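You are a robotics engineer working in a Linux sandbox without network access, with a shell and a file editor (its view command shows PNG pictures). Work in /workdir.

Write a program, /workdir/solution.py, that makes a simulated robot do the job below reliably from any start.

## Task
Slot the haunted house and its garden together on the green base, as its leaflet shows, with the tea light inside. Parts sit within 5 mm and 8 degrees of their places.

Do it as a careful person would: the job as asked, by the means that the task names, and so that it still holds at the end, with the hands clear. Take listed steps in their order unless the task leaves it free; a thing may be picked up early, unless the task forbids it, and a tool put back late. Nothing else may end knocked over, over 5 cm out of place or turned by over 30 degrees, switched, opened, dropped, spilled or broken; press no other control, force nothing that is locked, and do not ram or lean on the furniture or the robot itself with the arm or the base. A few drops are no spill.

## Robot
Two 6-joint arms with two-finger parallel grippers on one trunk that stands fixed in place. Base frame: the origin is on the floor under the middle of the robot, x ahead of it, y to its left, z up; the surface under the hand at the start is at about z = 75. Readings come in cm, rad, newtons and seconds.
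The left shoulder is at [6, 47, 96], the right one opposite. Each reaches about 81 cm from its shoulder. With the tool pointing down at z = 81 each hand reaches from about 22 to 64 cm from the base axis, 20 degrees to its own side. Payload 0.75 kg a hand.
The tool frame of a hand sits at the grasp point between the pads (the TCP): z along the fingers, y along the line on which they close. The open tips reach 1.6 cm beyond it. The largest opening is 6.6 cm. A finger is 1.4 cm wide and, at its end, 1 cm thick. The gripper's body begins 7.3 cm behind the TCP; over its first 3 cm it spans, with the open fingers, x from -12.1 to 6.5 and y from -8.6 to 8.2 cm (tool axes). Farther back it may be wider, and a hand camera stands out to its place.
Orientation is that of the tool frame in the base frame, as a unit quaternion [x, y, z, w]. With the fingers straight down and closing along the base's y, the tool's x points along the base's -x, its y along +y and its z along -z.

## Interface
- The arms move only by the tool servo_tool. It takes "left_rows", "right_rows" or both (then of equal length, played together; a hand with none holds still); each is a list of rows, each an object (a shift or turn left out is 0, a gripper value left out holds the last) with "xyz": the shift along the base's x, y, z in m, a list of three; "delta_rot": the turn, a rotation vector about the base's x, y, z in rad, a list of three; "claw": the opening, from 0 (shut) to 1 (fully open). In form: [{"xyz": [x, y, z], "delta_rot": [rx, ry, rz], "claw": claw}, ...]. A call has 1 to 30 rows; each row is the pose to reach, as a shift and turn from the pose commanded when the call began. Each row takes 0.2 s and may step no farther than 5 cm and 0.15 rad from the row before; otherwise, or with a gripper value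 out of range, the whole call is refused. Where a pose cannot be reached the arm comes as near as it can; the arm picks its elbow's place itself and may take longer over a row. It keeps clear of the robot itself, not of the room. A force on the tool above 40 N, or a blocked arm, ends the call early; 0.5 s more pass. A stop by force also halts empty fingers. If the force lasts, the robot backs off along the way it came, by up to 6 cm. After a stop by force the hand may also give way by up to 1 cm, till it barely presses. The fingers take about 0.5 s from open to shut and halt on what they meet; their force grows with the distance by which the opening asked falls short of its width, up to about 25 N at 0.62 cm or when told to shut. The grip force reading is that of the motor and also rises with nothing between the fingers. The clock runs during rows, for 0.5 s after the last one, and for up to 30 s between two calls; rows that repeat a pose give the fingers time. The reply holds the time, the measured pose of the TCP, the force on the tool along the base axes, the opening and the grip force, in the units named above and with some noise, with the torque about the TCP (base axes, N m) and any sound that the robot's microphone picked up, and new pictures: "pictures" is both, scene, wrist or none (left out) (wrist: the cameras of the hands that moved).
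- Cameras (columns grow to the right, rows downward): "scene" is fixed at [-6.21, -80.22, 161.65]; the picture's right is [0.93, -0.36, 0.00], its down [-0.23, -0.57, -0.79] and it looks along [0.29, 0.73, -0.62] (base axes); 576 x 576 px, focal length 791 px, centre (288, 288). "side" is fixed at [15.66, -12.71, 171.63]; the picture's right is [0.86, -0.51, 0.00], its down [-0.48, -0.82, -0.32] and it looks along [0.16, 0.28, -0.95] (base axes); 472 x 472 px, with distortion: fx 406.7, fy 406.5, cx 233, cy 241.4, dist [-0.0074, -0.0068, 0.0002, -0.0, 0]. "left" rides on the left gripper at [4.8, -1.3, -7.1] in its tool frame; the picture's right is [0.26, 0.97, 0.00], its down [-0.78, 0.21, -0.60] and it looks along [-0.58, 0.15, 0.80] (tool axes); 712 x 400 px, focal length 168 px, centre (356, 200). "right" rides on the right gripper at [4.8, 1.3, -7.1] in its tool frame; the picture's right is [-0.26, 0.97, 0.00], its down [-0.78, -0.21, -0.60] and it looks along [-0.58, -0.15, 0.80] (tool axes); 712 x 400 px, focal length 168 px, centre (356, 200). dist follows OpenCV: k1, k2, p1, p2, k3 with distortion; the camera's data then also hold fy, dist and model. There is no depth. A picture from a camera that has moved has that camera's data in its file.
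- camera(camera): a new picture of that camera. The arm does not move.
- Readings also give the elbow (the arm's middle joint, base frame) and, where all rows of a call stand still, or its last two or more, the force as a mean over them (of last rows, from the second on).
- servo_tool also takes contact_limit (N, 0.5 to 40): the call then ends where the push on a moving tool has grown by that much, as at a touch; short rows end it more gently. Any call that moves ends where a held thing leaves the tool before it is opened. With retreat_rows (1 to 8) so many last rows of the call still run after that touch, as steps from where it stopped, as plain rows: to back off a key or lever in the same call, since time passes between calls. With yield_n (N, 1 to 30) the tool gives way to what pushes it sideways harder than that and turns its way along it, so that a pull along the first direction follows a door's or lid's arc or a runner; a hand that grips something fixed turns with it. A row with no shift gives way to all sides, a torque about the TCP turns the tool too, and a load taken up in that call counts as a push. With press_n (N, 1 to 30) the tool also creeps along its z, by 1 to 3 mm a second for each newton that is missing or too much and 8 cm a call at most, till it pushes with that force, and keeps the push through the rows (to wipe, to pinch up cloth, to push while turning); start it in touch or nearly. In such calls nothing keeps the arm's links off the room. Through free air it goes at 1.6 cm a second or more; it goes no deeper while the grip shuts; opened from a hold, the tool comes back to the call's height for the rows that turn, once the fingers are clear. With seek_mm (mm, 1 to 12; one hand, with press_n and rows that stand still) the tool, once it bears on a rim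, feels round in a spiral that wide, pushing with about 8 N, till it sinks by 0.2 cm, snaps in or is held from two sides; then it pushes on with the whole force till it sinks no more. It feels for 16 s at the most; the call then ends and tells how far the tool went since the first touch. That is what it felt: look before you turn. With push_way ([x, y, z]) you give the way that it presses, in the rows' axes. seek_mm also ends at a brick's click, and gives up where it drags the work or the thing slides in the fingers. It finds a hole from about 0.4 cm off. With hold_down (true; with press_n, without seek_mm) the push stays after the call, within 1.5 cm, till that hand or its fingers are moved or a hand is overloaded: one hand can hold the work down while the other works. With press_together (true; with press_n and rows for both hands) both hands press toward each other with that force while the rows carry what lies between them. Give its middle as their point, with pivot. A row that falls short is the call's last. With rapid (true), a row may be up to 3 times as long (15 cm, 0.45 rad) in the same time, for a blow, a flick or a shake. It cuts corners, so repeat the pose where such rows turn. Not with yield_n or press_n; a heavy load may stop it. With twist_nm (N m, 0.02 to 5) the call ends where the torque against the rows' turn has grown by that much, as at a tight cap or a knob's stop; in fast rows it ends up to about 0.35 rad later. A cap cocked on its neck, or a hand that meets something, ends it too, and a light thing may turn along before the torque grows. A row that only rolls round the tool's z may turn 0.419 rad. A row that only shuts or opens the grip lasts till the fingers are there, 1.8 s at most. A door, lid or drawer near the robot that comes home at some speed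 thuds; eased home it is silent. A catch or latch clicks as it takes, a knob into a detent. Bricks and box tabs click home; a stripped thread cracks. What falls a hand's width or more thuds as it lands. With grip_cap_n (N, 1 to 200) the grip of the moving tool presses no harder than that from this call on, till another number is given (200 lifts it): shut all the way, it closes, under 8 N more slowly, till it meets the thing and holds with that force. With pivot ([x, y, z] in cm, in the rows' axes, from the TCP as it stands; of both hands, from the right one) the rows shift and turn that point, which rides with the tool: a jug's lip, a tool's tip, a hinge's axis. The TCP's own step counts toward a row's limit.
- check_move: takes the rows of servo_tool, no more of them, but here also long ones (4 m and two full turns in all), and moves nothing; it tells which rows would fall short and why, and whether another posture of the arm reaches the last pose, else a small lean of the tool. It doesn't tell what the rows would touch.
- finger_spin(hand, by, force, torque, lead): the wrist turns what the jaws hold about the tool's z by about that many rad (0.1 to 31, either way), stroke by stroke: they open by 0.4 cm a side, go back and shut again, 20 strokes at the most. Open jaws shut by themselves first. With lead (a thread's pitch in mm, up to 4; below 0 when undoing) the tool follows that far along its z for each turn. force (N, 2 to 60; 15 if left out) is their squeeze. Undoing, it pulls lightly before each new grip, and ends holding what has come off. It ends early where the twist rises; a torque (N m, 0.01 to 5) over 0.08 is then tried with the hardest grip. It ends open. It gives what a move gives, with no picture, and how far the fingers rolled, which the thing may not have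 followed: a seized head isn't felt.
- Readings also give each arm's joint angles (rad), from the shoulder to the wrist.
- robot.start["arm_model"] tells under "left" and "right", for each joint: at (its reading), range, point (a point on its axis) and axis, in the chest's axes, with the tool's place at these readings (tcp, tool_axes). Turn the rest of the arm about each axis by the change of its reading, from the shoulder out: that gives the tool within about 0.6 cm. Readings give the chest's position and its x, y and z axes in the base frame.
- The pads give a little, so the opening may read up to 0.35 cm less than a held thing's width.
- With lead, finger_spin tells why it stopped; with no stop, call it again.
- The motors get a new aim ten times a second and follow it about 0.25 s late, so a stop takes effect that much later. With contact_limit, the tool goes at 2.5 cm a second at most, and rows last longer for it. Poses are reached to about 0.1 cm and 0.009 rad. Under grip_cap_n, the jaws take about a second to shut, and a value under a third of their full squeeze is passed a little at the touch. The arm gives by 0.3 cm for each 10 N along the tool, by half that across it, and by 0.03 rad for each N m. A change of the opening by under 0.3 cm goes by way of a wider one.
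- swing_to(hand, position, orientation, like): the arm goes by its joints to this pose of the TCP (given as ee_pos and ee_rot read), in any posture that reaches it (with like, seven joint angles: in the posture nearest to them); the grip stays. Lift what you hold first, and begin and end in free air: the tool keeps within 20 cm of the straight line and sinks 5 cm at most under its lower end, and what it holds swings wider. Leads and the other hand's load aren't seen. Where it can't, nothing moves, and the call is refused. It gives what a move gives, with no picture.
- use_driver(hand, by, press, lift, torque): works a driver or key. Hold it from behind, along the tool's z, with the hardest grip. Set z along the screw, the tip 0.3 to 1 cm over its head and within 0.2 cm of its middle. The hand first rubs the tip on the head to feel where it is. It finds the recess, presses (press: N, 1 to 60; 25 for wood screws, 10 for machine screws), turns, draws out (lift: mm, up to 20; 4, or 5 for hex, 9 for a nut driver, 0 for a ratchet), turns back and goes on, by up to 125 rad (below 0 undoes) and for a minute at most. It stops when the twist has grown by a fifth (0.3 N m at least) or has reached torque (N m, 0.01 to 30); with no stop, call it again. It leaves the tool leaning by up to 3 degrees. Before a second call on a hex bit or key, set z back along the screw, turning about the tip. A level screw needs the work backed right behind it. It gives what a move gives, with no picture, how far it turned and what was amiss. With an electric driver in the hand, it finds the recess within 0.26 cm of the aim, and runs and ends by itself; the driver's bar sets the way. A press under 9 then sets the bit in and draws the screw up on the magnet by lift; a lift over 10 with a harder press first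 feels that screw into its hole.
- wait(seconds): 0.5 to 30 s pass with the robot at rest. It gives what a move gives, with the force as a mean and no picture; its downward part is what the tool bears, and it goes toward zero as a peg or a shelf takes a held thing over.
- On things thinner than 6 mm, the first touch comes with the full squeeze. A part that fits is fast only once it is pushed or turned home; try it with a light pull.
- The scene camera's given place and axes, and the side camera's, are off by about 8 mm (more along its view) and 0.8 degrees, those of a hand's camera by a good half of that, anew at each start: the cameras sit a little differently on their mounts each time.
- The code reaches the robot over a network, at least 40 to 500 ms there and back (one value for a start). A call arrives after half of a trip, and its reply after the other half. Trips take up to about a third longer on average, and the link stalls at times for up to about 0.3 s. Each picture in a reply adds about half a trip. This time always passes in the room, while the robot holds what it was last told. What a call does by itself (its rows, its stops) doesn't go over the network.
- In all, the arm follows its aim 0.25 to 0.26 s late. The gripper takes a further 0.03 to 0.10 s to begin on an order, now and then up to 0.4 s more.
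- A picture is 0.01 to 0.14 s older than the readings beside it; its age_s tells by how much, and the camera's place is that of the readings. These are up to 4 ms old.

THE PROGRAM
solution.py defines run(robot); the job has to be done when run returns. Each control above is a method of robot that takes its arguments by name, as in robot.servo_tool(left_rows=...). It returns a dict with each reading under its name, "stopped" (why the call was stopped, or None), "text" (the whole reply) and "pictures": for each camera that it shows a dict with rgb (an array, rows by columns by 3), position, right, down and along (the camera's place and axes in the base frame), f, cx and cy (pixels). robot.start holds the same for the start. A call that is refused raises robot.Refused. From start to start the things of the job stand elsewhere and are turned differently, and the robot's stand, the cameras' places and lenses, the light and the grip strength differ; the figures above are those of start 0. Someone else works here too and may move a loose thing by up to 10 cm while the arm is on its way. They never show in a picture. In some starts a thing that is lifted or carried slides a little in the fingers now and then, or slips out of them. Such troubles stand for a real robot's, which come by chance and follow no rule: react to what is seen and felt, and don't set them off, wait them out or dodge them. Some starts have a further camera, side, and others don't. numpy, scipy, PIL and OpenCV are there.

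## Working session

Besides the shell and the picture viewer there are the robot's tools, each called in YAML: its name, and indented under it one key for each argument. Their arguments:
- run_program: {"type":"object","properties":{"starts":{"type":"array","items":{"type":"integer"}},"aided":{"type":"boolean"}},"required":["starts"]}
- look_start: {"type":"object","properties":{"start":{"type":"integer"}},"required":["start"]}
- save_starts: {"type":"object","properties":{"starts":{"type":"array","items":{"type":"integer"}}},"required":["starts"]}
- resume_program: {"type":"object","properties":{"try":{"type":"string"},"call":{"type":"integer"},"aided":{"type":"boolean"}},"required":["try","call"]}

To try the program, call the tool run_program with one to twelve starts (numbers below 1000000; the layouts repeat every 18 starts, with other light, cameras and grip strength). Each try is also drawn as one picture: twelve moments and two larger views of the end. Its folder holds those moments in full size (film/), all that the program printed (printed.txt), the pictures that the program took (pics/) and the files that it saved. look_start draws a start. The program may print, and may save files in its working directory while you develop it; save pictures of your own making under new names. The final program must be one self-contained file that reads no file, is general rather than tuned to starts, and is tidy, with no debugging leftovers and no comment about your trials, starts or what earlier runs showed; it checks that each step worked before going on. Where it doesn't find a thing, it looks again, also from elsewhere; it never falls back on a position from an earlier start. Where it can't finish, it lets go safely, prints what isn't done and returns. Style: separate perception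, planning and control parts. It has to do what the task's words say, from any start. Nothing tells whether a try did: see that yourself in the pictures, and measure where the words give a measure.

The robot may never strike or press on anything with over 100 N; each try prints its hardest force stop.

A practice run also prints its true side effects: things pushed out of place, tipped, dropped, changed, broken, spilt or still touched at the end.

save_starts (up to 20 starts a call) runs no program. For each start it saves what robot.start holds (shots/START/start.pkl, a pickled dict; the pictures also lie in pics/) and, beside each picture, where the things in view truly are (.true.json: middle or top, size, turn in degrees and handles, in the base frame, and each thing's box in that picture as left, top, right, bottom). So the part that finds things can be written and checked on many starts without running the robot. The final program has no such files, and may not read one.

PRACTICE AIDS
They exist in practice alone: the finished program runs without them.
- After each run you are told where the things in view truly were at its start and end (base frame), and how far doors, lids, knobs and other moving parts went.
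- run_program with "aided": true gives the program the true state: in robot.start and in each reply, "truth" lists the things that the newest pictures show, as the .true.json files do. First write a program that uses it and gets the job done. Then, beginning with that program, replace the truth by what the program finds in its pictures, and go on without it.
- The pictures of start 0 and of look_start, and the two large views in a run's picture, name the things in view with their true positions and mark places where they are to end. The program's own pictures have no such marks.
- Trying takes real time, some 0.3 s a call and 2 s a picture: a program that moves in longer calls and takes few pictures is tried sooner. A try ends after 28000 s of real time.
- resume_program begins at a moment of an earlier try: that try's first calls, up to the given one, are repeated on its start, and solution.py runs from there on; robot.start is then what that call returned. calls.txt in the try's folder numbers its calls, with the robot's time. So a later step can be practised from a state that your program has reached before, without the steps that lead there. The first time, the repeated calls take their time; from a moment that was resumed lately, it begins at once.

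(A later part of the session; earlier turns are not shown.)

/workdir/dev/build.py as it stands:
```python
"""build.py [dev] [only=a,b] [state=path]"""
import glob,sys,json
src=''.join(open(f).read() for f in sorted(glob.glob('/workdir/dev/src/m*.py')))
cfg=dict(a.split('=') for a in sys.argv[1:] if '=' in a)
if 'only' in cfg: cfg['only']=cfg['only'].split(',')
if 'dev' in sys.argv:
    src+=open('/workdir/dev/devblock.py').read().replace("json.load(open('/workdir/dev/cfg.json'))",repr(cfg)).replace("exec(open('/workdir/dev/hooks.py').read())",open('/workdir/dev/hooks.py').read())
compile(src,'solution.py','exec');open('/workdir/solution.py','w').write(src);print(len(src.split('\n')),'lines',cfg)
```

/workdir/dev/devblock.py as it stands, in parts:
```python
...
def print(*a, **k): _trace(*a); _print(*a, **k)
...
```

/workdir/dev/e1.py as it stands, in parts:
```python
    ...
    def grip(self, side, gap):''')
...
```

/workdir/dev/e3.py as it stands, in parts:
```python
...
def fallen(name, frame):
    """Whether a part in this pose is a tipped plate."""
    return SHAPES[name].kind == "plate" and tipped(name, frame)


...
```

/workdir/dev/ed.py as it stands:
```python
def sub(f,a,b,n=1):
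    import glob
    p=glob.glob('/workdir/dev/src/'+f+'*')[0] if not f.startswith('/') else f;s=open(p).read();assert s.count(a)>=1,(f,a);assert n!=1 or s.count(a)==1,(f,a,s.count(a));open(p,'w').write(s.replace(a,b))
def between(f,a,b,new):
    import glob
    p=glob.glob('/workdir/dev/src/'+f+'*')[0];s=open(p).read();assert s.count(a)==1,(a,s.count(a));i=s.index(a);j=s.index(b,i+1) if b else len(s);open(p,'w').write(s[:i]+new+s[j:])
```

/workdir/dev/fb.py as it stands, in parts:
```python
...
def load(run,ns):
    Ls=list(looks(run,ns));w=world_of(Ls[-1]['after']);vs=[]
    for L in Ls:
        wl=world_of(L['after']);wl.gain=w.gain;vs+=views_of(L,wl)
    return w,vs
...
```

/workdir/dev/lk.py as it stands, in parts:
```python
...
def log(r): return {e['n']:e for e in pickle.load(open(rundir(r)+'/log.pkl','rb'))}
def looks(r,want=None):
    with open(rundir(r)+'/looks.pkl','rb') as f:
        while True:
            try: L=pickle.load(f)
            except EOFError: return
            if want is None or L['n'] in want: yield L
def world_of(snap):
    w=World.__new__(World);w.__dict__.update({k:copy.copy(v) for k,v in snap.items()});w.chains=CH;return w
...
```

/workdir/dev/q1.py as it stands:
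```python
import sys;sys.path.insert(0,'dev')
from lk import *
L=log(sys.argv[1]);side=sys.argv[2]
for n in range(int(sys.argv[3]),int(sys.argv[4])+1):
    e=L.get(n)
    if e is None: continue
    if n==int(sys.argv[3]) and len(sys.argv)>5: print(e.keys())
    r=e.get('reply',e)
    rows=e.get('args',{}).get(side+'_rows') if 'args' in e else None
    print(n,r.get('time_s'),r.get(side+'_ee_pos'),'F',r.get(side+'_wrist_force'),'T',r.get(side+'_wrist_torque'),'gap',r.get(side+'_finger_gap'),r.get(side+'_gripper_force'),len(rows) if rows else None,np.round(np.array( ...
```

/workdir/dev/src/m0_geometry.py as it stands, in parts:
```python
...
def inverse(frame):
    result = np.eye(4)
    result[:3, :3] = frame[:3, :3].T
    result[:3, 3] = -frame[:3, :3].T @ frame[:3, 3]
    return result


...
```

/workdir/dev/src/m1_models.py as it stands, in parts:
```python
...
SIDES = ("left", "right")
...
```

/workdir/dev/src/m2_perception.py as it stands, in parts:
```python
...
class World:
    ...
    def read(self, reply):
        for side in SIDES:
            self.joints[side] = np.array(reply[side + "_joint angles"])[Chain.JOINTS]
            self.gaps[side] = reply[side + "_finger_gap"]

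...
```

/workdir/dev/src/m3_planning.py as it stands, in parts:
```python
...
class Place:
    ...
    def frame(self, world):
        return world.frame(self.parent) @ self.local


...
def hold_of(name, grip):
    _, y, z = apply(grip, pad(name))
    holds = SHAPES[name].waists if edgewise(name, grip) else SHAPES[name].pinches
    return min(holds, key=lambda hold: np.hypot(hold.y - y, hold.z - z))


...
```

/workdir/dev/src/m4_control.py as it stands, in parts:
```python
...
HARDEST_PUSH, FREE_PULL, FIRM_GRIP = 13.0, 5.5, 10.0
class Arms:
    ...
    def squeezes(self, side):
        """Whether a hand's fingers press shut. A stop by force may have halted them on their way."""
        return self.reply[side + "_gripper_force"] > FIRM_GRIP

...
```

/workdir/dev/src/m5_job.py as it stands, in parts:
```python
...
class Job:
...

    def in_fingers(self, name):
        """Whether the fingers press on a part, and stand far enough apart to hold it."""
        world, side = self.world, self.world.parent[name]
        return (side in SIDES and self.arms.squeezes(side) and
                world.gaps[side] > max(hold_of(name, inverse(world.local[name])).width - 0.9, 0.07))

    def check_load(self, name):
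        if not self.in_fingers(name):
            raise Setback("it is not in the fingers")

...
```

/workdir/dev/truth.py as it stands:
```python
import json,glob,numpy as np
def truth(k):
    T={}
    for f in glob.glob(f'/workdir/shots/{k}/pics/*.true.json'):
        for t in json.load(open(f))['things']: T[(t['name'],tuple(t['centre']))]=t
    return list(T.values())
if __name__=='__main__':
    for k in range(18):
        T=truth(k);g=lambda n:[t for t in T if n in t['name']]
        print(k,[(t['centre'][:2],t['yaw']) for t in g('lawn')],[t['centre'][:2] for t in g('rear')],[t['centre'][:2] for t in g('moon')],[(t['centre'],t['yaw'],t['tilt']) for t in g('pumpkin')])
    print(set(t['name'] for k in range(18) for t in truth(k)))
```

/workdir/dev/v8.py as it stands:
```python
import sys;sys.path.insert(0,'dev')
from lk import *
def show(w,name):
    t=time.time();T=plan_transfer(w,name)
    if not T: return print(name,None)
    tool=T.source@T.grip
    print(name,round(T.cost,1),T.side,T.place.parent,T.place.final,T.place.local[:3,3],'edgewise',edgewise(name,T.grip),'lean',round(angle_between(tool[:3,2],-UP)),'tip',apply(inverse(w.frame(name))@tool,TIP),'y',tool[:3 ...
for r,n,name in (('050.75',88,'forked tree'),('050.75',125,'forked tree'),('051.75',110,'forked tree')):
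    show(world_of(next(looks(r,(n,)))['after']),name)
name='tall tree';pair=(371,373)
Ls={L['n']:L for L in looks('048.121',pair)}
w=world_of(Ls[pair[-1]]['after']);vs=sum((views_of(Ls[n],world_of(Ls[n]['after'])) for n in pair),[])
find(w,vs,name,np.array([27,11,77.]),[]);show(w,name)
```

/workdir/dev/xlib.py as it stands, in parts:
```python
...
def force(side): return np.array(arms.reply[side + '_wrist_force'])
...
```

```bash
cd /workdir && cat dev/src/m4_control.py; cat dev/fake.py; cat dev/lk.py
```

```text
# ==================================================================================================
# Control
# ==================================================================================================

DEAD_BAND = np.array([4.6, 13.0, 6.2, 2.6, 2.3, 5.3]) / 1000
SCATTER = np.array([2.2, 2.5, 3.0, 2.2, 2.6, 3.2]) / 1000
ENCODER_STEP = 0.00153
ROW_SHIFT, ROW_TURN, ROWS_PER_CALL = 3.5, 0.125, 21
STIFFNESS = 12.0
HARDEST_PUSH, FREE_PULL, FIRM_GRIP = 13.0, 5.5, 10.0


class Arms:
    """Moves the arms through joint angles, and takes up the play of each joint as it reverses.

    `aim` holds the readings at which an arm would rest if nothing touched it, and `play` how far each
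    joint's command stands off that.
    """

    def __init__(self, robot, world):
        self.robot, self.world, self.reply = robot, world, robot.start
        self.aim = dict(world.joints)
        self.play = {side: np.zeros(6) for side in SIDES}
        self.knocks = 0

    def _call(self, **arguments):
        try:
            self.reply = self.robot.servo_tool(**arguments)
        except self.robot.Refused as refusal:
            raise Setback(f"a move was refused ({refusal})") from refusal
        self.world.read(self.reply)
        return self.reply

    def pictures(self, sides):
        """Views of the hands' cameras, with the arms at rest."""
        reply = self._call(pictures="wrist", **{side + "_rows": [{"xyz": [0, 0, 0]}] for side in sides})
        self.world.age()
        return [View(self.world, side, reply["pictures"][side]) for side in sides]

    def push(self, side):
        """The force in N with which a hand presses down, the joints' friction included."""
        return self.reply[side + "_wrist_force"][2]

    def squeezes(self, side):
        """Whether a hand's fingers press shut. A stop by force may have halted them on their way."""
        return self.reply[side + "_gripper_force"] > FIRM_GRIP

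    def grip(self, side, gap):
        self._call(**{side + "_rows": [{"xyz": [0, 0, 0], "claw": gap / MAX_GAP}] * 2})

    def shut(self, side, width):
        """Shuts the fingers on a thing. A plate is first eased into their middle, as a snatch can wedge it."""
        if width <= PLY:
            self.grip(side, width + 0.08)
            self.relax(side)
        self.grip(side, 0)
        self.relax(side)

    def _send(self, side, commands, gap=None, **options):
        """Plays commanded joints, from the present ones on. Returns whether nothing stopped the arm."""
        chain, tools = self.world.chains[side], []
        for last, command in zip(commands, commands[1:]):
            step = to_twist(inverse(chain.forward(last)) @ chain.forward(command))
            count = int(max(np.linalg.norm(step[:3]) / 4.2, np.linalg.norm(step[3:]) / 0.14)) + 1
            tools += [chain.forward(joints) for joints in np.linspace(last, command, count + 1)[1:]]
        origin = chain.forward(commands[0])
        for first in range(0, len(tools), ROWS_PER_CALL):
            batch = tools[first:first + ROWS_PER_CALL]
            rows = [{"xyz": list((tool - origin)[:3, 3] / 100),
                     "delta_rot": list(to_twist(tool @ inverse(origin))[3:])} for tool in batch]
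            if gap is not None:
                rows[0]["claw"] = gap / MAX_GAP
            if self._call(**{side + "_rows": rows}, **options)["stopped"]:
                return False
            origin = batch[-1]
        return True

    def follow(self, side, path, gap=None, pressing=False, **options):
        """Takes an arm through true joints, one for each row. Returns whether nothing stopped it.

        When pressing, the arm is taken to stand off its aim by contact rather than by friction.
        """
        before, play = self.world.joints[side], self.play[side]
        aim = self.aim[side] if pressing else before
        commands = [aim + play]
        for joints in path - self.world.error(side):
            moving = np.abs(joints - aim) > 0.45 * ENCODER_STEP
            play = np.where(moving, np.sign(joints - aim) * DEAD_BAND, play)
            aim = np.where(moving, joints, aim)
            commands.append(aim + play)
        done = self._send(side, commands, gap, **options)
        after = self.world.joints[side]
        if not pressing:
            stuck = np.abs(after - before) < 1.5 * ENCODER_STEP
            play = np.where(stuck, np.clip(commands[-1] - after, -DEAD_BAND, DEAD_BAND), play)
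        self.aim[side] = aim if pressing and done and "short by" not in self.reply["text"] else after
        self.play[side] = play if done else np.zeros(6)
        return done

    def relax(self, side):
        """Takes the push off an arm, so that nothing springs when the fingers open."""
        self._send(side, [self.aim[side] + self.play[side], self.world.joints[side]])
        self.aim[side], self.play[side] = self.world.joints[side], np.zeros(6)

    def travel(self, side, stations, gap=None):
        """Goes through stations in joint space at an even pace, and ends gently."""
        chain, last, path = self.world.chains[side], self.world.true_joints(side), []
        for station in stations:
            tools = [chain.forward(joints) for joints in np.linspace(last, station, 25)]
            steps = np.array([to_twist(inverse(first) @ second) for first, second in zip(tools, tools[1:])])
            rows = 24 * (np.linalg.norm(steps.reshape(-1, 2, 3), axis=2) / [ROW_SHIFT, ROW_TURN]).max()
            if rows > 0.02:
                path += list(np.linspace(last, station, int(rows) + 2)[1:])
            last = station
        path = path or [last]
        if len(path) > 2:
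            path.insert(-1, 0.3 * path[-2] + 0.7 * path[-1])
        for rows in (path, [last]):
            if not self.follow(side, rows, gap):
                self.knocks += "left the tool" not in self.reply["stopped"]
                break
            if (miss := np.linalg.norm(self.miss(side, chain.forward(last))[:3])) < 2.5 or miss > 5:
                return miss < 2.5
        return False

    def line(self, side, tool, pace=1.0, pressing=False, **options):
        """Moves the tool straight to a pose, by `pace` cm a row."""
        chain = self.world.chains[side]
        start = chain.forward(self.aim[side] + self.world.error(side)) if pressing else self.world.frame(side)
        step = to_twist(inverse(start) @ tool)
        count = int(max(np.linalg.norm(step[:3]) / pace, np.linalg.norm(step[3:]) / 0.06)) + 1
        path = [chain.solve(start @ from_twist(step * share)) for share in np.linspace(0, 1, count + 1)[1:]]
        return all(joints is not None for joints in path) and self.follow(side, path, None, pressing, **options)

    def touch_down(self, side, most, force):
        """Lowers the tool in short steps, by so much at most, till it presses with about this force."""
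        start = self.world.frame(side)
        for depth in np.arange(0.2, most + 0.1, 0.2):
            if self.push(side) < force:
                self.line(side, moved(start, -depth * UP), pressing=True)

    def draw_out(self, side, height, may_rock):
        """Lifts what a hand grips by about a height and, if it may, rocks it edgeways while it binds.

        Returns whether it rose; if not, the hand is back where it was.
        """
        start, lift, aside = self.world.frame(side), height, 0.0
        for _ in range(6):
            self.line(side, moved(start, lift * UP + aside * np.cross(UP, start[:3, 1])), 0.4, pressing=True)
            if self.world.frame(side)[2, 3] > start[2, 3] + 0.55 * height:
                return True
            if self.push(side) > -FREE_PULL:
                lift += 0.4
            elif may_rock:
                aside = -aside or 0.4
            else:
                break
        self.line(side, start, 0.4, pressing=True)
        return False

    def miss(self, side, tool, about=np.eye(4)):
        """The twist that is left to a tool pose, in a frame that rides with the tool."""
        return to_twist(inverse(self.world.frame(side) @ about) @ tool @ about)

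    def dip(self, side, depth, **options):
        """Lowers the tool by the shoulder alone, so that no other joint adds its scatter."""
        return self.follow(side, [self.world.chains[side].swung(self.world.true_joints(side), -depth)], **options)

    def _correction(self, side, miss, effect):
        """The turns that best remove a miss, given that each joint that moves adds some scatter."""
        options = []
        for chosen in itertools.product((0, 1), repeat=6):
            used = effect * chosen
            turns = np.linalg.solve(used.T @ used + np.eye(6) / 0.15 ** 2, used.T @ miss)
            scatter = SCATTER * np.where(turns * self.play[side] < 0, 1.4, 1)
            options.append((((used @ turns - miss) ** 2).sum() + ((used * scatter) ** 2).sum(), turns))
        return min(options, key=lambda option: option[0])[1]

    def settle(self, side, tool, about, tolerance, tries=4, dipping=False):
        """Corrects by the joint readings. Returns the miss that is left, in units of the tolerance.

        Before dipping, a miss along the arc of the shoulder counts by its height alone.
        """
        world = self.world
        for attempt in range(tries + 1):
            miss, scale = self.miss(side, tool, about), np.diag(1 / tolerance)
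            effect = adjoint(inverse(world.frame(side) @ about)) @ world.chains[side].twists(world.true_joints(side))
            if dipping:
                scale[:, 2] -= (np.arange(6) != 2) * effect[:, 1] / effect[2, 1] / tolerance
            left = np.abs(scale @ miss).max()
            if attempt and self.push(side) > HARDEST_PUSH:
                self.relax(side)
                return np.inf
            if left < 1 or attempt == tries:
                return left
            if np.linalg.norm(miss[:3]) > 0.8 or np.linalg.norm(miss[3:]) > 0.1:
                self.line(side, tool, 0.7)
            else:
                turns = self._correction(side, scale @ miss, scale @ effect)
                if not turns.any():
                    return left
                self.follow(side, [world.true_joints(side) + turns])
"""kinematic stand-in: no pictures; the world is its own truth"""
import sys;sys.path.insert(0,'dev')
import eng
from eng import *
from truth import truth
model=pickle.load(open('/workdir/dev/model.pkl','rb'))
class Fake:
    class Refused(Exception): pass
    def __init__(s,k):
        s.start=pickle.load(open(f'shots/{k}/start.pkl','rb'));s.start['arm_model']=model
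        s.ch={a:Chain(model[a],np.array([0,0,96.])) for a in SIDES}
        s.q={a:np.array(s.start[a+'_joint angles'])[Chain.JOINTS] for a in SIDES};s.c={a:s.q[a].copy() for a in SIDES}
        s.gap={a:6.6 for a in SIDES};s.calls=0;s.rows=0;s.pics=0;s.job=None;s.minclear=9;s.floor=None
    def servo_tool(s,pictures=None,contact_limit=None,**rows):
        s.calls+=1;w=s.job.world
        for key,rs in rows.items():
            a=key[:-5];T0=s.ch[a].forward(s.c[a]);last=T0;assert 1<=len(rs)<=30;s.rows+=len(rs)
            for r in rs:
                T=moved(T0,100*np.array(r['xyz']));T[:3,:3]=Rotation.from_rotvec(r.get('delta_rot',[0,0,0])).as_matrix()@T0[:3,:3]
                st=to_twist(inverse(last)@T);assert np.linalg.norm(st[:3])<5 and np.linalg.norm(st[3:])<.15,st;last=T
                c=s.ch[a].solve(T);assert c is not None
                if np.abs(c-s.c[a]).max()>.5: print('   JUMP',a,c,s.c[a])
                s.c[a]=c;q=np.clip(s.q[a],c-DEAD_BAND,c+DEAD_BAND)
                n=w.held(a)
                if n and s.floor is not None and (z1:=(s.ch[a].forward(q)@w.local[n])[2,3])<s.floor-.05:
                    z0=(s.ch[a].forward(s.q[a])@w.local[n])[2,3];s.q[a]=s.q[a]+np.clip((z0-s.floor)/(z0-z1),0,1)*(q-s.q[a])
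                else: s.q[a]=q
                if 'claw' in r: s.gap[a]=r['claw']*6.6 if r['claw']>0 else s.width
            if pictures: s.pics+=1
        rep={'stopped':None,'text':'','pictures':{a:None for a in SIDES}}
        for a in SIDES: rep[a+'_wrist_force']=[0,0,np.clip(2+12*(s.ch[a].forward(s.q[a])-s.ch[a].forward(np.clip(s.q[a],s.c[a]-DEAD_BAND,s.c[a]+DEAD_BAND)))[2,3],-3,30)];rep[a+'_joint angles']=np.insert(s.q[a],2,0);rep[a+'_finger_gap']=s.gap[a]
        return rep
def layout(k):
    T=truth(k);g=lambda n:[t for t in T if n in t['name']];L={}
    l=g('lawn')[0];L['base']=pose(*l['centre'][:2],76.5,yaw=l['yaw']+90)
    L['wall rack']=pose(g('rear')[0]['centre'][0]-10.5,g('rear')[0]['centre'][1],76.5);L['garden rack']=G=pose(g('moon')[0]['centre'][0]-8.8,g('moon')[0]['centre'][1],76.5)
    L['roof']=pose(l['centre'][0]+16,l['centre'][1]+4,75+EAVES,yaw=90+l['yaw']+90)
    L['tea light']=pose(G[0,3]+8,G[1,3]+15,75)
    for n,p in zip(('first pumpkin','second pumpkin'),sorted(g('pump'),key=lambda p:np.hypot(p['centre'][0]-6,p['centre'][1]-47))):
        tip=0 if p['tilt']<10 else 48 if p['tilt']<80 else 110
        L[n]=moved(resting(SHAPES[n],tip,p['yaw']),[*p['centre'][:2],75])
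    return L
def layall(w,n,T):
    r=contents(w,n);lay(w,n,T)
    for p,pl in r.items(): w.put(p,n,pl,IN_SLOT)
def main(k):
    R=Fake(k);J=Job(R);R.job=J;L=layout(k);w=J.world
    eng.track=lambda *a:Sighting(50,1)
    def find(world,views,name,around=None,guesses=(),least=0,decoys=()):
        if name not in world.local: layall(world,name,L[name])
        return True
    eng.find=find;eng.fit_mount=lambda *a:True
    put0=Job.put;take0=Job.take
    def put(name,place):
        side=w.parent[name]
        R.floor=place.frame(w)[2,3];T=place.frame(w)@inverse(w.local[name]);q=w.chains[side].solve(T);print(f'   put {name} {side}','clear',Obstacles(w,side,name,False).clearances(q,opening(name,inverse(w.local[name]),True)),'lean %.0f'%angle_between(T[:3,2],-UP),T[:3,3],T[:3,0],place.parent,place.final,'' if place.final else place.local[:3,3])
        try: put0(J,name,place)
        finally: R.floor=None
        L[name]=w.frame(name)
    def take(name,tr):
        R.width=hold_of(name,tr.grip).width;T=tr.source@tr.grip
        print(f'   take {name} {tr.side} lean {angle_between(T[:3,2],-UP):.0f} stretch {stretch(w.chains[tr.side],T):.2f}',w.chains[tr.side].solve(T),'pinch',apply(tr.grip,TIP))
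        take0(J,name,tr)
    J.put=put;J.take=take
    t=time.time();fit0=J.fit
    def fit(n,*a,**kw):
        t1=time.time();c=R.calls,R.rows,R.pics
        ok=fit0(n,*a,**kw);print(k,n,ok,'cpu %.1f'%(time.time()-t1),'calls',R.calls-c[0],'rows',R.rows-c[1],'pics',R.pics-c[2],flush=True)
        return ok
    J.fit=fit;J.run()
    print('TOTAL',k,time.time()-t,R.calls,R.rows,R.pics)
if __name__=='__main__':
    for k in sys.argv[1:]: main(int(k))
import sys;sys.path.insert(0,'dev')
import eng
from eng import *
model=pickle.load(open('/workdir/dev/model.pkl','rb'))
CH={a:Chain(model[a],np.array([0,0,96.])) for a in SIDES}
def rundir(r):
    a,_,b=str(r).partition('.');return glob.glob(f'/workdir/runs/{int(a):03d}_start{b or "*"}')[0]
def log(r): return {e['n']:e for e in pickle.load(open(rundir(r)+'/log.pkl','rb'))}
def looks(r,want=None):
    with open(rundir(r)+'/looks.pkl','rb') as f:
        while True:
            try: L=pickle.load(f)
            except EOFError: return
            if want is None or L['n'] in want: yield L
def world_of(snap):
    w=World.__new__(World);w.__dict__.update({k:copy.copy(v) for k,v in snap.items()});w.chains=CH;return w
def views_of(L,w):
    g=dict(w.gain);out=[]
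    for s,png in L['views']:
        v=View(w,s);v.rgb=cv2.imdecode(png,1).astype(np.float32)*g.get(s,np.float32(1));v.blur=blur_of(v.rgb);out.append(v)
    return out
def rel(T): return f"{T[:3,3]} {np.degrees(to_twist(T)[3:])}"
def crop_at(w,v,name,hw=110,hh=75):
    c=v.project(apply(inverse(w.frame(eye(v.side),v))@w.frame(name,v),SHAPES[name].centre))
    x=int(np.clip(c[0],hw,712-hw));y=int(np.clip(c[1],hh,400-hh));return (x-hw,y-hh,x+hw,y+hh)
if __name__=='__main__':
    # lk.py run n,n,n cols mode(full|crop|raw|both) [scale]
    ims=[];lab=[];mode=sys.argv[4];sc=int(sys.argv[5]) if len(sys.argv)>5 else (1 if mode=='full' else 3)
    want=sys.argv[2].split(',')
    for L in looks(sys.argv[1],[int(x.rstrip('lr')) for x in want]):
        w=world_of(L['after'])
        for v in views_of(L,w):
            if not (str(L['n']) in want or f"{L['n']}{v.side[0]}" in want): continue
            f=L['focus'] if L['focus'] in w.local else 'base'
            c=None if mode=='full' else crop_at(w,v,f,330//sc,225//sc)
            if mode in('raw','both'): ims.append(overlay(w,v,[],sc,c));lab.append(f"{L['n']}{v.side[0]}")
            if mode!='raw': ims.append(overlay(w,v,w.things()+[v.side],sc,c));lab.append(f"{L['n']}{v.side[0]}")
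    cv2.imwrite('/workdir/dev/a.png',mont(ims,int(sys.argv[3]),1,lab))
```

```bash
cd /workdir && python3 dev/build.py dev && cat > dev/v9.py <<'E'
import sys;sys.path.insert(0,'dev')
from lk import *
exec(open('dev/v8.py').read().split("for r,n,name")[0].split("from lk import *")[1])
Ls=[L for L in looks('043.106') if 555<L['n']<580]
for L in Ls:
    w=world_of(L['after'])
    if 'gravestone' in w.local and w.parent['gravestone'] not in SIDES:
        print(L['n'],w.parent['gravestone'],w.frame('gravestone')[:3,3],fallen('gravestone',w.frame('gravestone')));show(w,'gravestone')
E
python3 dev/v9.py
sed -i "s/rep\[a+'_finger_gap'\]=s.gap\[a\]/rep[a+'_finger_gap']=s.gap[a];rep[a+'_gripper_force']=30*s.shut[a]/; s/s.gap={a:6.6 for a in SIDES};/s.gap={a:6.6 for a in SIDES};s.shut={a:False for a in SIDES};/; s/if 'claw' in r: s.gap\[a\]=/if 'claw' in r: s.shut[a]=r['claw']==0;s.gap[a]=/" dev/fake.py
(timeout 200 python3 dev/fake.py 0 | grep -v '^   ' ) ; grep -ho "gripper_force[^,]*" runs/048_start121/printed.txt | head -2
```

```text
2901 lines {}
558 base [36.54  0.87 76.46] False
gravestone 8.2 left base True [-2.8 10.   0. ] edgewise False lean 9 tip [-0.  0.  2.] y [-1.   -0.02  0.  ] rise [-0.  0.  1.] 0.5
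576 None [39.   18.76 76.5 ] True
gravestone 16.8 left base True [-2.8 10.   0. ] edgewise True lean 45 tip [-0.35  0.    1.65] y [-0.03  1.   -0.  ] rise [-1.  0.  0.] 1.5
579 None [39.03 18.77 76.53] True
gravestone 16.4 left base True [-2.8 10.   0. ] edgewise True lean 45 tip [-0.35 -0.    1.65] y [-0.03  1.    0.  ] rise [-1.   -0.   -0.01] 1.5
0 tea light True cpu 6.8 calls 24 rows 93 pics 10
0 door wall True cpu 5.4 calls 28 rows 132 pics 9
0 rear wall True cpu 3.5 calls 26 rows 81 pics 9
0 first side wall True cpu 5.2 calls 41 rows 162 pics 11
0 second side wall True cpu 3.5 calls 39 rows 105 pics 11
0 roof True cpu 6.3 calls 31 rows 155 pics 10
0 bat True cpu 7.3 calls 30 rows 141 pics 9
0 forked tree True cpu 5.1 calls 30 rows 174 pics 9
0 tall tree True cpu 15.0 calls 66 rows 302 pics 20
0 gravestone True cpu 4.0 calls 28 rows 137 pics 9
0 ghost True cpu 10.7 calls 27 rows 106 pics 9
0 moon True cpu 3.8 calls 27 rows 112 pics 9
0 first pumpkin True cpu 13.9 calls 32 rows 182 pics 12
0 second pumpkin True cpu 10.0 calls 32 rows 162 pics 12
0 gate True cpu 6.0 calls 28 rows 127 pics 9
0 first fence True cpu 5.2 calls 28 rows 132 pics 9
0 second fence True cpu 5.1 calls 30 rows 182 pics 9
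All parts are in their places.
TOTAL 0 136.11276364326477 593 2802 194
```

```bash
cd /workdir && cat > dev/v10.py <<'E'
import sys;sys.path.insert(0,'dev')
from lk import *
# grip force readings whenever the fingers are shut on something
import collections
rows=[]
for d in sorted(glob.glob('runs/048_*')+glob.glob('runs/043_*')+glob.glob('runs/039_*')):
    try: lg=pickle.load(open(d+'/log.pkl','rb'))
    except Exception as e: print(d,e);continue
    if not rows: print(lg[5].keys() if isinstance(lg[5],dict) else lg[5]); print(lg[5])
    rows.append(1)
    break
E
python3 dev/v10.py | cut -c1-1500
```

```text
dict_keys(['n', 'name', 'args', 'stopped', 'text', 'time_s', 'left_ee_pos', 'left_ee_rot', 'left_wrist_force', 'left_mean force', 'left_wrist_torque', 'left_finger_gap', 'left_gripper_force', 'left_joint angles', 'left_elbow', 'right_ee_pos', 'right_ee_rot', 'right_wrist_force', 'right_mean force', 'right_wrist_torque', 'right_finger_gap', 'right_gripper_force', 'right_joint angles', 'right_elbow', "right joints allow a turn about the tool's z of", 'chest position', 'chest axes'])
{'n': 6, 'name': 'servo_tool', 'args': {'right_rows': [{'xyz': [0, 0, 0], 'claw': 1.0}, {'xyz': [0, 0, 0], 'claw': 1.0}]}, 'stopped': None, 'text': "time_s: 8.0\nleft_ee_pos: [31.68, 27.26, 107.96]\nleft_ee_rot: [0.0, 1.0, 0.005, -0.008]\nleft_wrist_force: [-0.6, 0.5, -0.8]\nleft_mean force: [-0.03, 0.48, 0.01]\nleft_wrist_torque: [0.01, -0.02, -0.01]\nleft_finger_gap: 6.6\nleft_gripper_force: 0.1\nleft_joint angles: [0.653, -0.103, 0.0, 1.623, 0.002, 1.641, 0.651]\nleft_elbow: [8.37, 45.32, 126.62]\nright_ee_pos: [31.14, -15.99, 104.6]\nright_ee_rot: [-0.002, 1.0, 0.005, 0.002]\nright_wrist_force: [1.5, 1.9, 0.4]\nright_mean force: [1.85, 2.49, 0.27]\nright_wrist_torque: [0.08, -0.01, 0.02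]\nright_finger_gap: 6.56\nright_gripper_force: 0.2\nright_joint angles: [0.888, 0.127, 0.0, 1.461, 0.002, 1.545, 0.885]\nright_elbow: [11.93, -39.5, 124.97]\nright joints allow a turn about the tool's z of: [2.094, -3.84]\nchest position: [-0.04, -0.04, 95.98]\nchest axes: [[1.0, 0.0, 0.0], [0.0, 1.0, 0.0], [0.0, 0.0, 1.0]]", 'time_s': 8.0, 'left_ee_pos': [31.68, 27.26, 107.96], 'left_ee_rot': [0.0, 1.0, 0.005, -0.008], 'left_wrist_force': [-0.6, 0.5, -0.8], 'left_mean force': [-0.03, 0.48, 0.01], 'left_wrist_torque': [0.01, -0.02, -0.01], 'left_finger_gap': 6.6, 'left_gripper_force': 0.1, 'left_joint angles': [0.653, -0.103, 0.0, 1.623, 0.002, 1.641, 0.651], 'left_elbow': [8.37, 45.32, 126.62], 'right_ee_pos': [31.14, -15.99, 104.6], 'right_ee_rot': [-0.002, 1.0, 0.005, 0.002], 'right_wri
```

```bash
cd /workdir && cat > dev/v10.py <<'E'
import sys,glob,pickle,numpy as np
for d in sorted(glob.glob('runs/048_*')+glob.glob('runs/043_*')+glob.glob('runs/039_*')+glob.glob('runs/026_*')):
    try: lg=pickle.load(open(d+'/log.pkl','rb'))
    except Exception as e: print(d,e);continue
    shut={'left':None,'right':None};F=[]
    for e in lg:
        for s in shut:
            for r in e['args'].get(s+'_rows',[]):
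                if 'claw' in r: shut[s]=e['n'] if r['claw']==0 else None
            if shut[s] is not None and e['n']>shut[s]: F.append((e[s+'_gripper_force'],e[s+'_finger_gap'],e['n']))
    F=np.array(F);low=F[F[:,0]<13]
    print(d,len(F),np.percentile(F[:,0],[0,1,50,100]),len(low),low[:3].tolist())
E
python3 dev/v10.py | cut -c1-200
```

```text
runs/026_start72 457 [26.1 26.3 27.  27.7] 0 []
runs/026_start73 511 [24.1 24.3 25.  26.1] 0 []
runs/026_start74 470 [32.2 32.3 33.  33.8] 0 []
runs/026_start75 356 [22.8   31.975 33.    34.1  ] 0 []
runs/026_start76 458 [31.9 32.3 33.  33.7] 0 []
runs/026_start77 244 [25.7   32.386 33.    33.9  ] 0 []
runs/026_start79 486 [24.1 24.3 25.  25.9] 0 []
runs/026_start80 459 [ 0.2 32.3 33.  33.9] 1 [[0.2, 0.28, 293.0]]
runs/026_start81 282 [22.6 23.  29.9 31. ] 0 []
runs/026_start82 484 [25.1 25.3 26.  27. ] 0 []
runs/026_start83 486 [20.9   26.385 27.    27.8  ] 0 []
runs/026_start84 448 [26.  32.2 33.  33.8] 0 []
runs/039_start85 494 [32.2 32.3 33.  34.1] 0 []
runs/039_start87 544 [25.2 25.3 26.  26.9] 0 []
runs/039_start88 568 [32.1 32.2 33.  33.9] 0 []
runs/039_start89 520 [30.1 30.3 31.  32.2] 0 []
runs/039_start90 468 [32.  32.3 33.  33.8] 0 []
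runs/039_start91 582 [24.    24.281 25.    25.8  ] 0 []
runs/039_start92 502 [28.  28.3 29.  29.9] 0 []
runs/039_start93 505 [22.1   22.204 23.    23.8  ] 0 []
runs/039_start94 468 [32.  32.3 33.  33.8] 0 []
runs/039_start95 438 [32.2 32.3 33.  34. ] 0 []
runs/039_start96 424 [ 0.2 29.2 30.  30.9] 1 [[0.2, 0.28, 133.0]]
runs/039_start97 503 [30.3 30.4 31.  31.9] 0 []
runs/043_start100 426 [ 0.4   24.325 25.    25.7  ] 1 [[0.4, 0.31, 378.0]]
runs/043_start101 525 [32.  32.3 33.  33.8] 0 []
runs/043_start102 516 [32.1 32.3 33.  33.8] 0 []
runs/043_start103 643 [27.9 28.2 29.  29.8] 0 []
runs/043_start105 471 [32.2  32.37 33.   34.2 ] 0 []
runs/043_start106 560 [20.2 25.3 26.  27. ] 0 []
runs/043_start109 572 [26.    26.271 27.    27.9  ] 0 []
runs/043_start113 613 [ 0.1 32.3 33.  33.9] 1 [[0.1, 0.32, 524.0]]
runs/043_start114 443 [32.1 32.3 33.  33.8] 0 []
runs/043_start95 305 [25.7   32.204 33.    34.1  ] 0 []
runs/043_start98 523 [32.2 32.3 33.  33.9] 0 []
runs/043_start99 539 [32.    32.238 33.    34.   ] 0 []
runs/048_start104 516 [32.  32.3 33.  33.9] 0 []
runs/048_start107 504 [26.  26.3 27.  27.9] 0 []
runs/048_start108 462 [32.2 32.3 33.  33.9] 0 []
runs/048_start110 498 [32.2 32.3 33.  33.7] 0 []
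runs/048_start111 498 [32.1 32.2 33.  33.9] 0 []
runs/048_start112 559 [ 0.1 32.2 33.  34. ] 1 [[0.1, 0.28, 89.0]]
runs/048_start115 511 [27.2 27.3 28.  28.9] 0 []
runs/048_start121 659 [24.4 24.8 32.  33.2] 0 []
runs/048_start124 547 [23.9 24.3 25.  25.7] 0 []
runs/048_start127 668 [ 0.   0.   0.1 31.8] 453 [[3.3, 0.25, 480.0], [3.5, 0.29, 481.0], [3.0, 0.27, 482.0]]
runs/048_start131 563 [28.  28.3 29.  30. ] 0 []
runs/048_start132 427 [24.2 24.4 25.  25.9] 0 []
```

```bash
cd /workdir && cat > dev/v11.py <<'E'
import sys,glob,pickle,numpy as np
for d,n in (('026_start80',293),('039_start96',133),('043_start100',378),('043_start113',524),('048_start112',89)):
    lg=pickle.load(open('runs/'+d+'/log.pkl','rb'))
    print(d)
    for e in lg:
        if n-3<=e['n']<=n+3:
            print('  ',e['n'],e['time_s'],{k:(len(v),v[0].get('claw')) if isinstance(v,list) else v for k,v in e['args'].items()},e['stopped'],[(e[s+'_gripper_force'],e[s+'_finger_gap']) for s in ('left','right')])
E
python3 dev/v11.py | cut -c1-220
```

```text
026_start80
   290 572.7 {'left_rows': (2, 0.0)} None [(33.4, 0.26), (0.1, 1.15)]
   291 573.5 {'left_rows': (1, None)} None [(33.0, 0.26), (0.2, 1.15)]
   292 574.9 {'left_rows': (4, None)} None [(33.0, 0.26), (0.1, 1.15)]
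   293 575.9 {'left_rows': (2, None)} None [(0.2, 0.28), (0.0, 1.15)]
   294 576.7 {'pictures': 'wrist', 'left_rows': (1, None)} None [(32.6, 0.29), (0.1, 1.15)]
   295 581.8 {'left_rows': (17, None)} None [(33.0, 0.29), (0.1, 1.15)]
   296 588.0 {'right_rows': (21, 1.0)} None [(32.5, 0.29), (0.1, 6.62)]
039_start96
   130 338.1 {'left_rows': (1, None)} None [(0.0, 0.39), (0.0, 6.54)]
   131 339.0 {'left_rows': (2, 0.0)} None [(30.0, 0.18), (0.1, 6.54)]
   132 339.8 {'left_rows': (1, None)} None [(29.8, 0.18), (0.1, 6.54)]
   133 341.2 {'left_rows': (4, None)} None [(0.2, 0.28), (0.1, 6.54)]
   134 342.4 {'left_rows': (3, None)} None [(29.4, 0.17), (0.0, 6.54)]
   135 343.2 {'pictures': 'wrist', 'left_rows': (1, None)} None [(29.8, 0.17), (0.0, 6.54)]
   136 349.9 {'right_rows': (21, None)} None [(30.0, 0.17), (0.1, 6.54)]
043_start100
   375 799.1 {'left_rows': (2, 0.0)} None [(25.4, 0.19), (0.0, 1.06)]
   376 799.9 {'left_rows': (1, None)} None [(25.2, 0.19), (0.0, 1.06)]
   377 801.4 {'left_rows': (4, None)} None [(24.8, 0.19), (0.0, 1.06)]
   378 802.7 {'left_rows': (3, None)} None [(0.4, 0.31), (0.1, 1.06)]
   379 803.6 {'pictures': 'wrist', 'left_rows': (1, None)} None [(25.0, 0.23), (0.1, 1.06)]
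   380 810.3 {'left_rows': (21, None)} None [(25.0, 0.23), (0.1, 1.06)]
   381 815.6 {'right_rows': (19, 1.0)} None [(25.6, 0.22), (0.0, 6.61)]
043_start113
   521 1109.7 {'right_rows': (1, None)} None [(0.1, 1.08), (0.8, 0.33)]
   522 1111.0 {'right_rows': (2, 0.0)} None [(0.1, 1.08), (33.0, 0.25)]
   523 1111.9 {'right_rows': (1, None)} None [(0.1, 1.08), (33.3, 0.25)]
   524 1113.3 {'right_rows': (4, None)} None [(0.0, 1.08), (0.1, 0.32)]
   525 1114.7 {'right_rows': (3, None)} None [(0.2, 1.08), (33.2, 0.28)]
   526 1115.5 {'pictures': 'wrist', 'right_rows': (1, None)} None [(0.1, 1.08), (32.6, 0.28)]
   527 1122.5 {'right_rows': (17, None)} None [(0.0, 1.08), (33.1, 0.28)]
048_start112
   86 272.8 {'left_rows': (1, None)} None [(0.3, 0.37), (0.0, 6.58)]
   87 274.2 {'left_rows': (2, 0.0)} None [(32.9, 0.17), (0.0, 6.58)]
   88 275.3 {'left_rows': (1, None)} None [(33.0, 0.17), (0.1, 6.58)]
   89 277.0 {'left_rows': (4, None)} None [(0.1, 0.28), (0.1, 6.58)]
   90 278.5 {'left_rows': (3, None)} None [(32.6, 0.18), (0.1, 6.58)]
   91 279.5 {'pictures': 'wrist', 'left_rows': (1, None)} None [(32.7, 0.18), (0.1, 6.58)]
   92 285.6 {'left_rows': (16, None)} None [(33.2, 0.18), (0.0, 6.58)]
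```

```bash
cd /workdir && cat > dev/e8.py <<'E'
import sys;sys.path.insert(0,'dev')
from ed import *
sub('m4','''    def squeezes(self, side):
        """Whether a hand's fingers press shut. A stop by force may have halted them on their way."""
        return self.reply[side + "_gripper_force"] > FIRM_GRIP

''','')
sub('m4','''    def _send(self, side, commands''','''    def tighten(self, side):
        """Shuts the fingers anew if they are slack, as they are after a stop by force."""
        if self.reply[side + "_gripper_force"] < FIRM_GRIP:
            self.grip(side, 0)

    def _send(self, side, commands''')
between('m5','    def in_fingers(self, name):','    def check_load','''    def in_fingers(self, name):
        """Whether the shut fingers stand far enough apart to hold a part."""
        world, side = self.world, self.world.parent[name]
        if side not in SIDES:
            return False
        self.arms.tighten(side)
        return world.gaps[side] > max(hold_of(name, inverse(world.local[name])).width - 0.9, 0.07)

''')
E
cat dev/ed.py; python3 dev/e8.py; grep -n -A12 "def in_fingers" dev/src/m5_job.py; grep -n "squeezes" dev/src/*.py dev/devblock.py; python3 dev/q1.py 048.127 right 472 484 | cut -c1-220;  python3 dev/q1.py 048.127 left 472 484 | cut -c1-220
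```

```text
def sub(f,a,b,n=1):
    import glob
    p=glob.glob('/workdir/dev/src/'+f+'*')[0] if not f.startswith('/') else f;s=open(p).read();assert s.count(a)>=1,(f,a);assert n!=1 or s.count(a)==1,(f,a,s.count(a));open(p,'w').write(s.replace(a,b))
def between(f,a,b,new):
    import glob
    p=glob.glob('/workdir/dev/src/'+f+'*')[0];s=open(p).read();assert s.count(a)==1,(a,s.count(a));i=s.index(a);j=s.index(b,i+1) if b else len(s);open(p,'w').write(s[:i]+new+s[j:])
221:    def in_fingers(self, name):
222-        """Whether the shut fingers stand far enough apart to hold a part."""
223-        world, side = self.world, self.world.parent[name]
224-        if side not in SIDES:
225-            return False
226-        self.arms.tighten(side)
227-        return world.gaps[side] > max(hold_of(name, inverse(world.local[name])).width - 0.9, 0.07)
228-
229-    def check_load(self, name):
230-        if not self.in_fingers(name):
231-            raise Setback("it is not in the fingers")
232-
233-    # ---- Taking ------------------------------------------------------------------------------
472 1176.3 [46.32, -25.73, 92.01] F [-0.2, -0.4, -0.2] T [0.05, -0.01, 0.0] gap 6.6 0.1 None  
473 1178.3 [46.32, -25.73, 92.01] F [-0.5, -0.3, -0.2] T [-0.01, -0.04, 0.0] gap 6.6 0.0 None  
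474 1180.2 [46.32, -25.73, 92.01] F [-0.4, -0.3, -0.6] T [0.04, -0.01, 0.01] gap 6.6 0.1 None  
475 1181.2 [46.32, -25.73, 92.0] F [-1.3, -0.1, 0.9] T [0.03, 0.0, 0.01] gap 6.6 0.1 None  
476 1182.2 [46.32, -25.73, 92.0] F [-0.8, -0.1, -0.7] T [0.04, 0.04, 0.04] gap 6.6 0.0 None  
477 1183.5 [46.32, -25.73, 92.0] F [-1.4, -0.8, 0.1] T [0.02, 0.02, 0.0] gap 6.6 0.0 None  
478 1184.5 [46.32, -25.73, 92.0] F [0.2, 0.8, -0.2] T [0.03, 0.03, 0.02] gap 6.6 0.1 None  
479 1185.5 [46.27, -25.63, 91.92] F [0.0, -0.3, -0.3] T [0.04, -0.05, 0.01] gap 6.6 0.1 None  stopped in row 2 (left hand): the force on the tool passed its limit a
480 1186.5 [46.26, -25.63, 91.92] F [0.1, 0.8, 0.2] T [0.06, -0.05, 0.05] gap 6.6 0.0 None  
481 1188.1 [46.26, -25.63, 91.92] F [-0.2, 0.0, 0.3] T [0.01, -0.05, 0.05] gap 6.6 0.1 None  stopped in row 4 (left hand): the held thing left the tool; the comman
482 1189.1 [46.26, -25.63, 91.92] F [0.2, 0.4, 0.5] T [0.05, 0.01, 0.01] gap 6.6 0.1 None  stopped in row 2 (left hand): the held thing left the tool; the comman
483 1191.0 [46.26, -25.63, 91.92] F [1.2, -0.3, 0.4] T [0.06, -0.07, 0.02] gap 6.6 0.0 None  stopped in row 6 (left hand): the held thing left the tool; the comman
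484 1192.9 [46.26, -25.64, 91.92] F [0.4, 1.2, 0.2] T [0.03, -0.06, 0.02] gap 6.6 0.0 None  
472 1176.3 [45.37, -8.81, 84.51] F [-5.9, 6.7, 1.3] T [0.07, 0.03, 0.03] gap 1.9 0.1 1 [0 0 0] 
473 1178.3 [45.85, -9.15, 82.67] F [-6.3, 6.3, 0.8] T [0.1, 0.06, 0.03] gap 1.9 0.1 3 [ 0.41 -0.47 -1.83] 
474 1180.2 [45.74, -9.22, 80.24] F [-2.4, 2.5, 2.2] T [0.03, 0.04, 0.03] gap 1.9 0.1 5 [-0.28  0.19 -2.83] 
475 1181.2 [45.7, -9.32, 79.95] F [2.1, -2.3, 0.8] T [0.06, 0.02, 0.03] gap 1.9 0.1 1 [ 0.12 -0.06  0.05] 
476 1182.2 [45.78, -9.09, 80.09] F [-3.0, 5.0, -0.6] T [-0.07, -0.06, -0.01] gap 1.9 0.1 1 [ 0.2  -0.09  0.64] 
477 1183.5 [45.79, -9.08, 80.08] F [-0.9, 1.3, 0.1] T [0.01, 0.05, -0.05] gap 0.38 0.1 2 [0 0 0] 
478 1184.5 [45.82, -9.23, 80.68] F [-5.3, 6.6, 0.6] T [-0.02, -0.06, -0.03] gap 0.38 0.0 1 [0.15 0.04 0.54] 
479 1185.5 [46.07, -9.35, 80.84] F [0.9, -1.6, 0.1] T [0.05, 0.06, -0.03] gap 0.24 3.1 2 [0 0 0] stopped in row 2 (left hand): the force on the tool passed its limit a
480 1186.5 [46.07, -9.35, 80.81] F [-3.9, 4.6, -0.8] T [0.05, 0.17, 0.01] gap 0.25 3.3 1 [ 0.29 -0.08  0.24] 
481 1188.1 [46.01, -9.65, 81.38] F [6.1, -7.9, 0.2] T [-0.01, -0.02, 0.05] gap 0.29 3.5 4 [ 0.17 -0.18  2.7 ] stopped in row 4 (left hand): the held thing left the tool; the comman
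482 1189.1 [46.09, -9.37, 81.27] F [1.5, -0.8, 1.3] T [0.06, 0.09, -0.06] gap 0.27 3.0 4 [0.16 0.26 2.1 ] stopped in row 2 (left hand): the held thing left the tool; the comman
483 1191.0 [46.17, -9.12, 81.43] F [-1.0, 2.1, 1.1] T [0.07, 0.11, -0.06] gap 0.31 2.1 6 [-0.08 -0.11  2.7 ] stopped in row 6 (left hand): the held thing left the tool; the comman
484 1192.9 [46.08, -9.22, 83.02] F [0.4, 0.2, -3.6] T [-0.02, -0.12, -0.06] gap 0.19 0.1 6 [-0.14 -0.69  3.42] 
```

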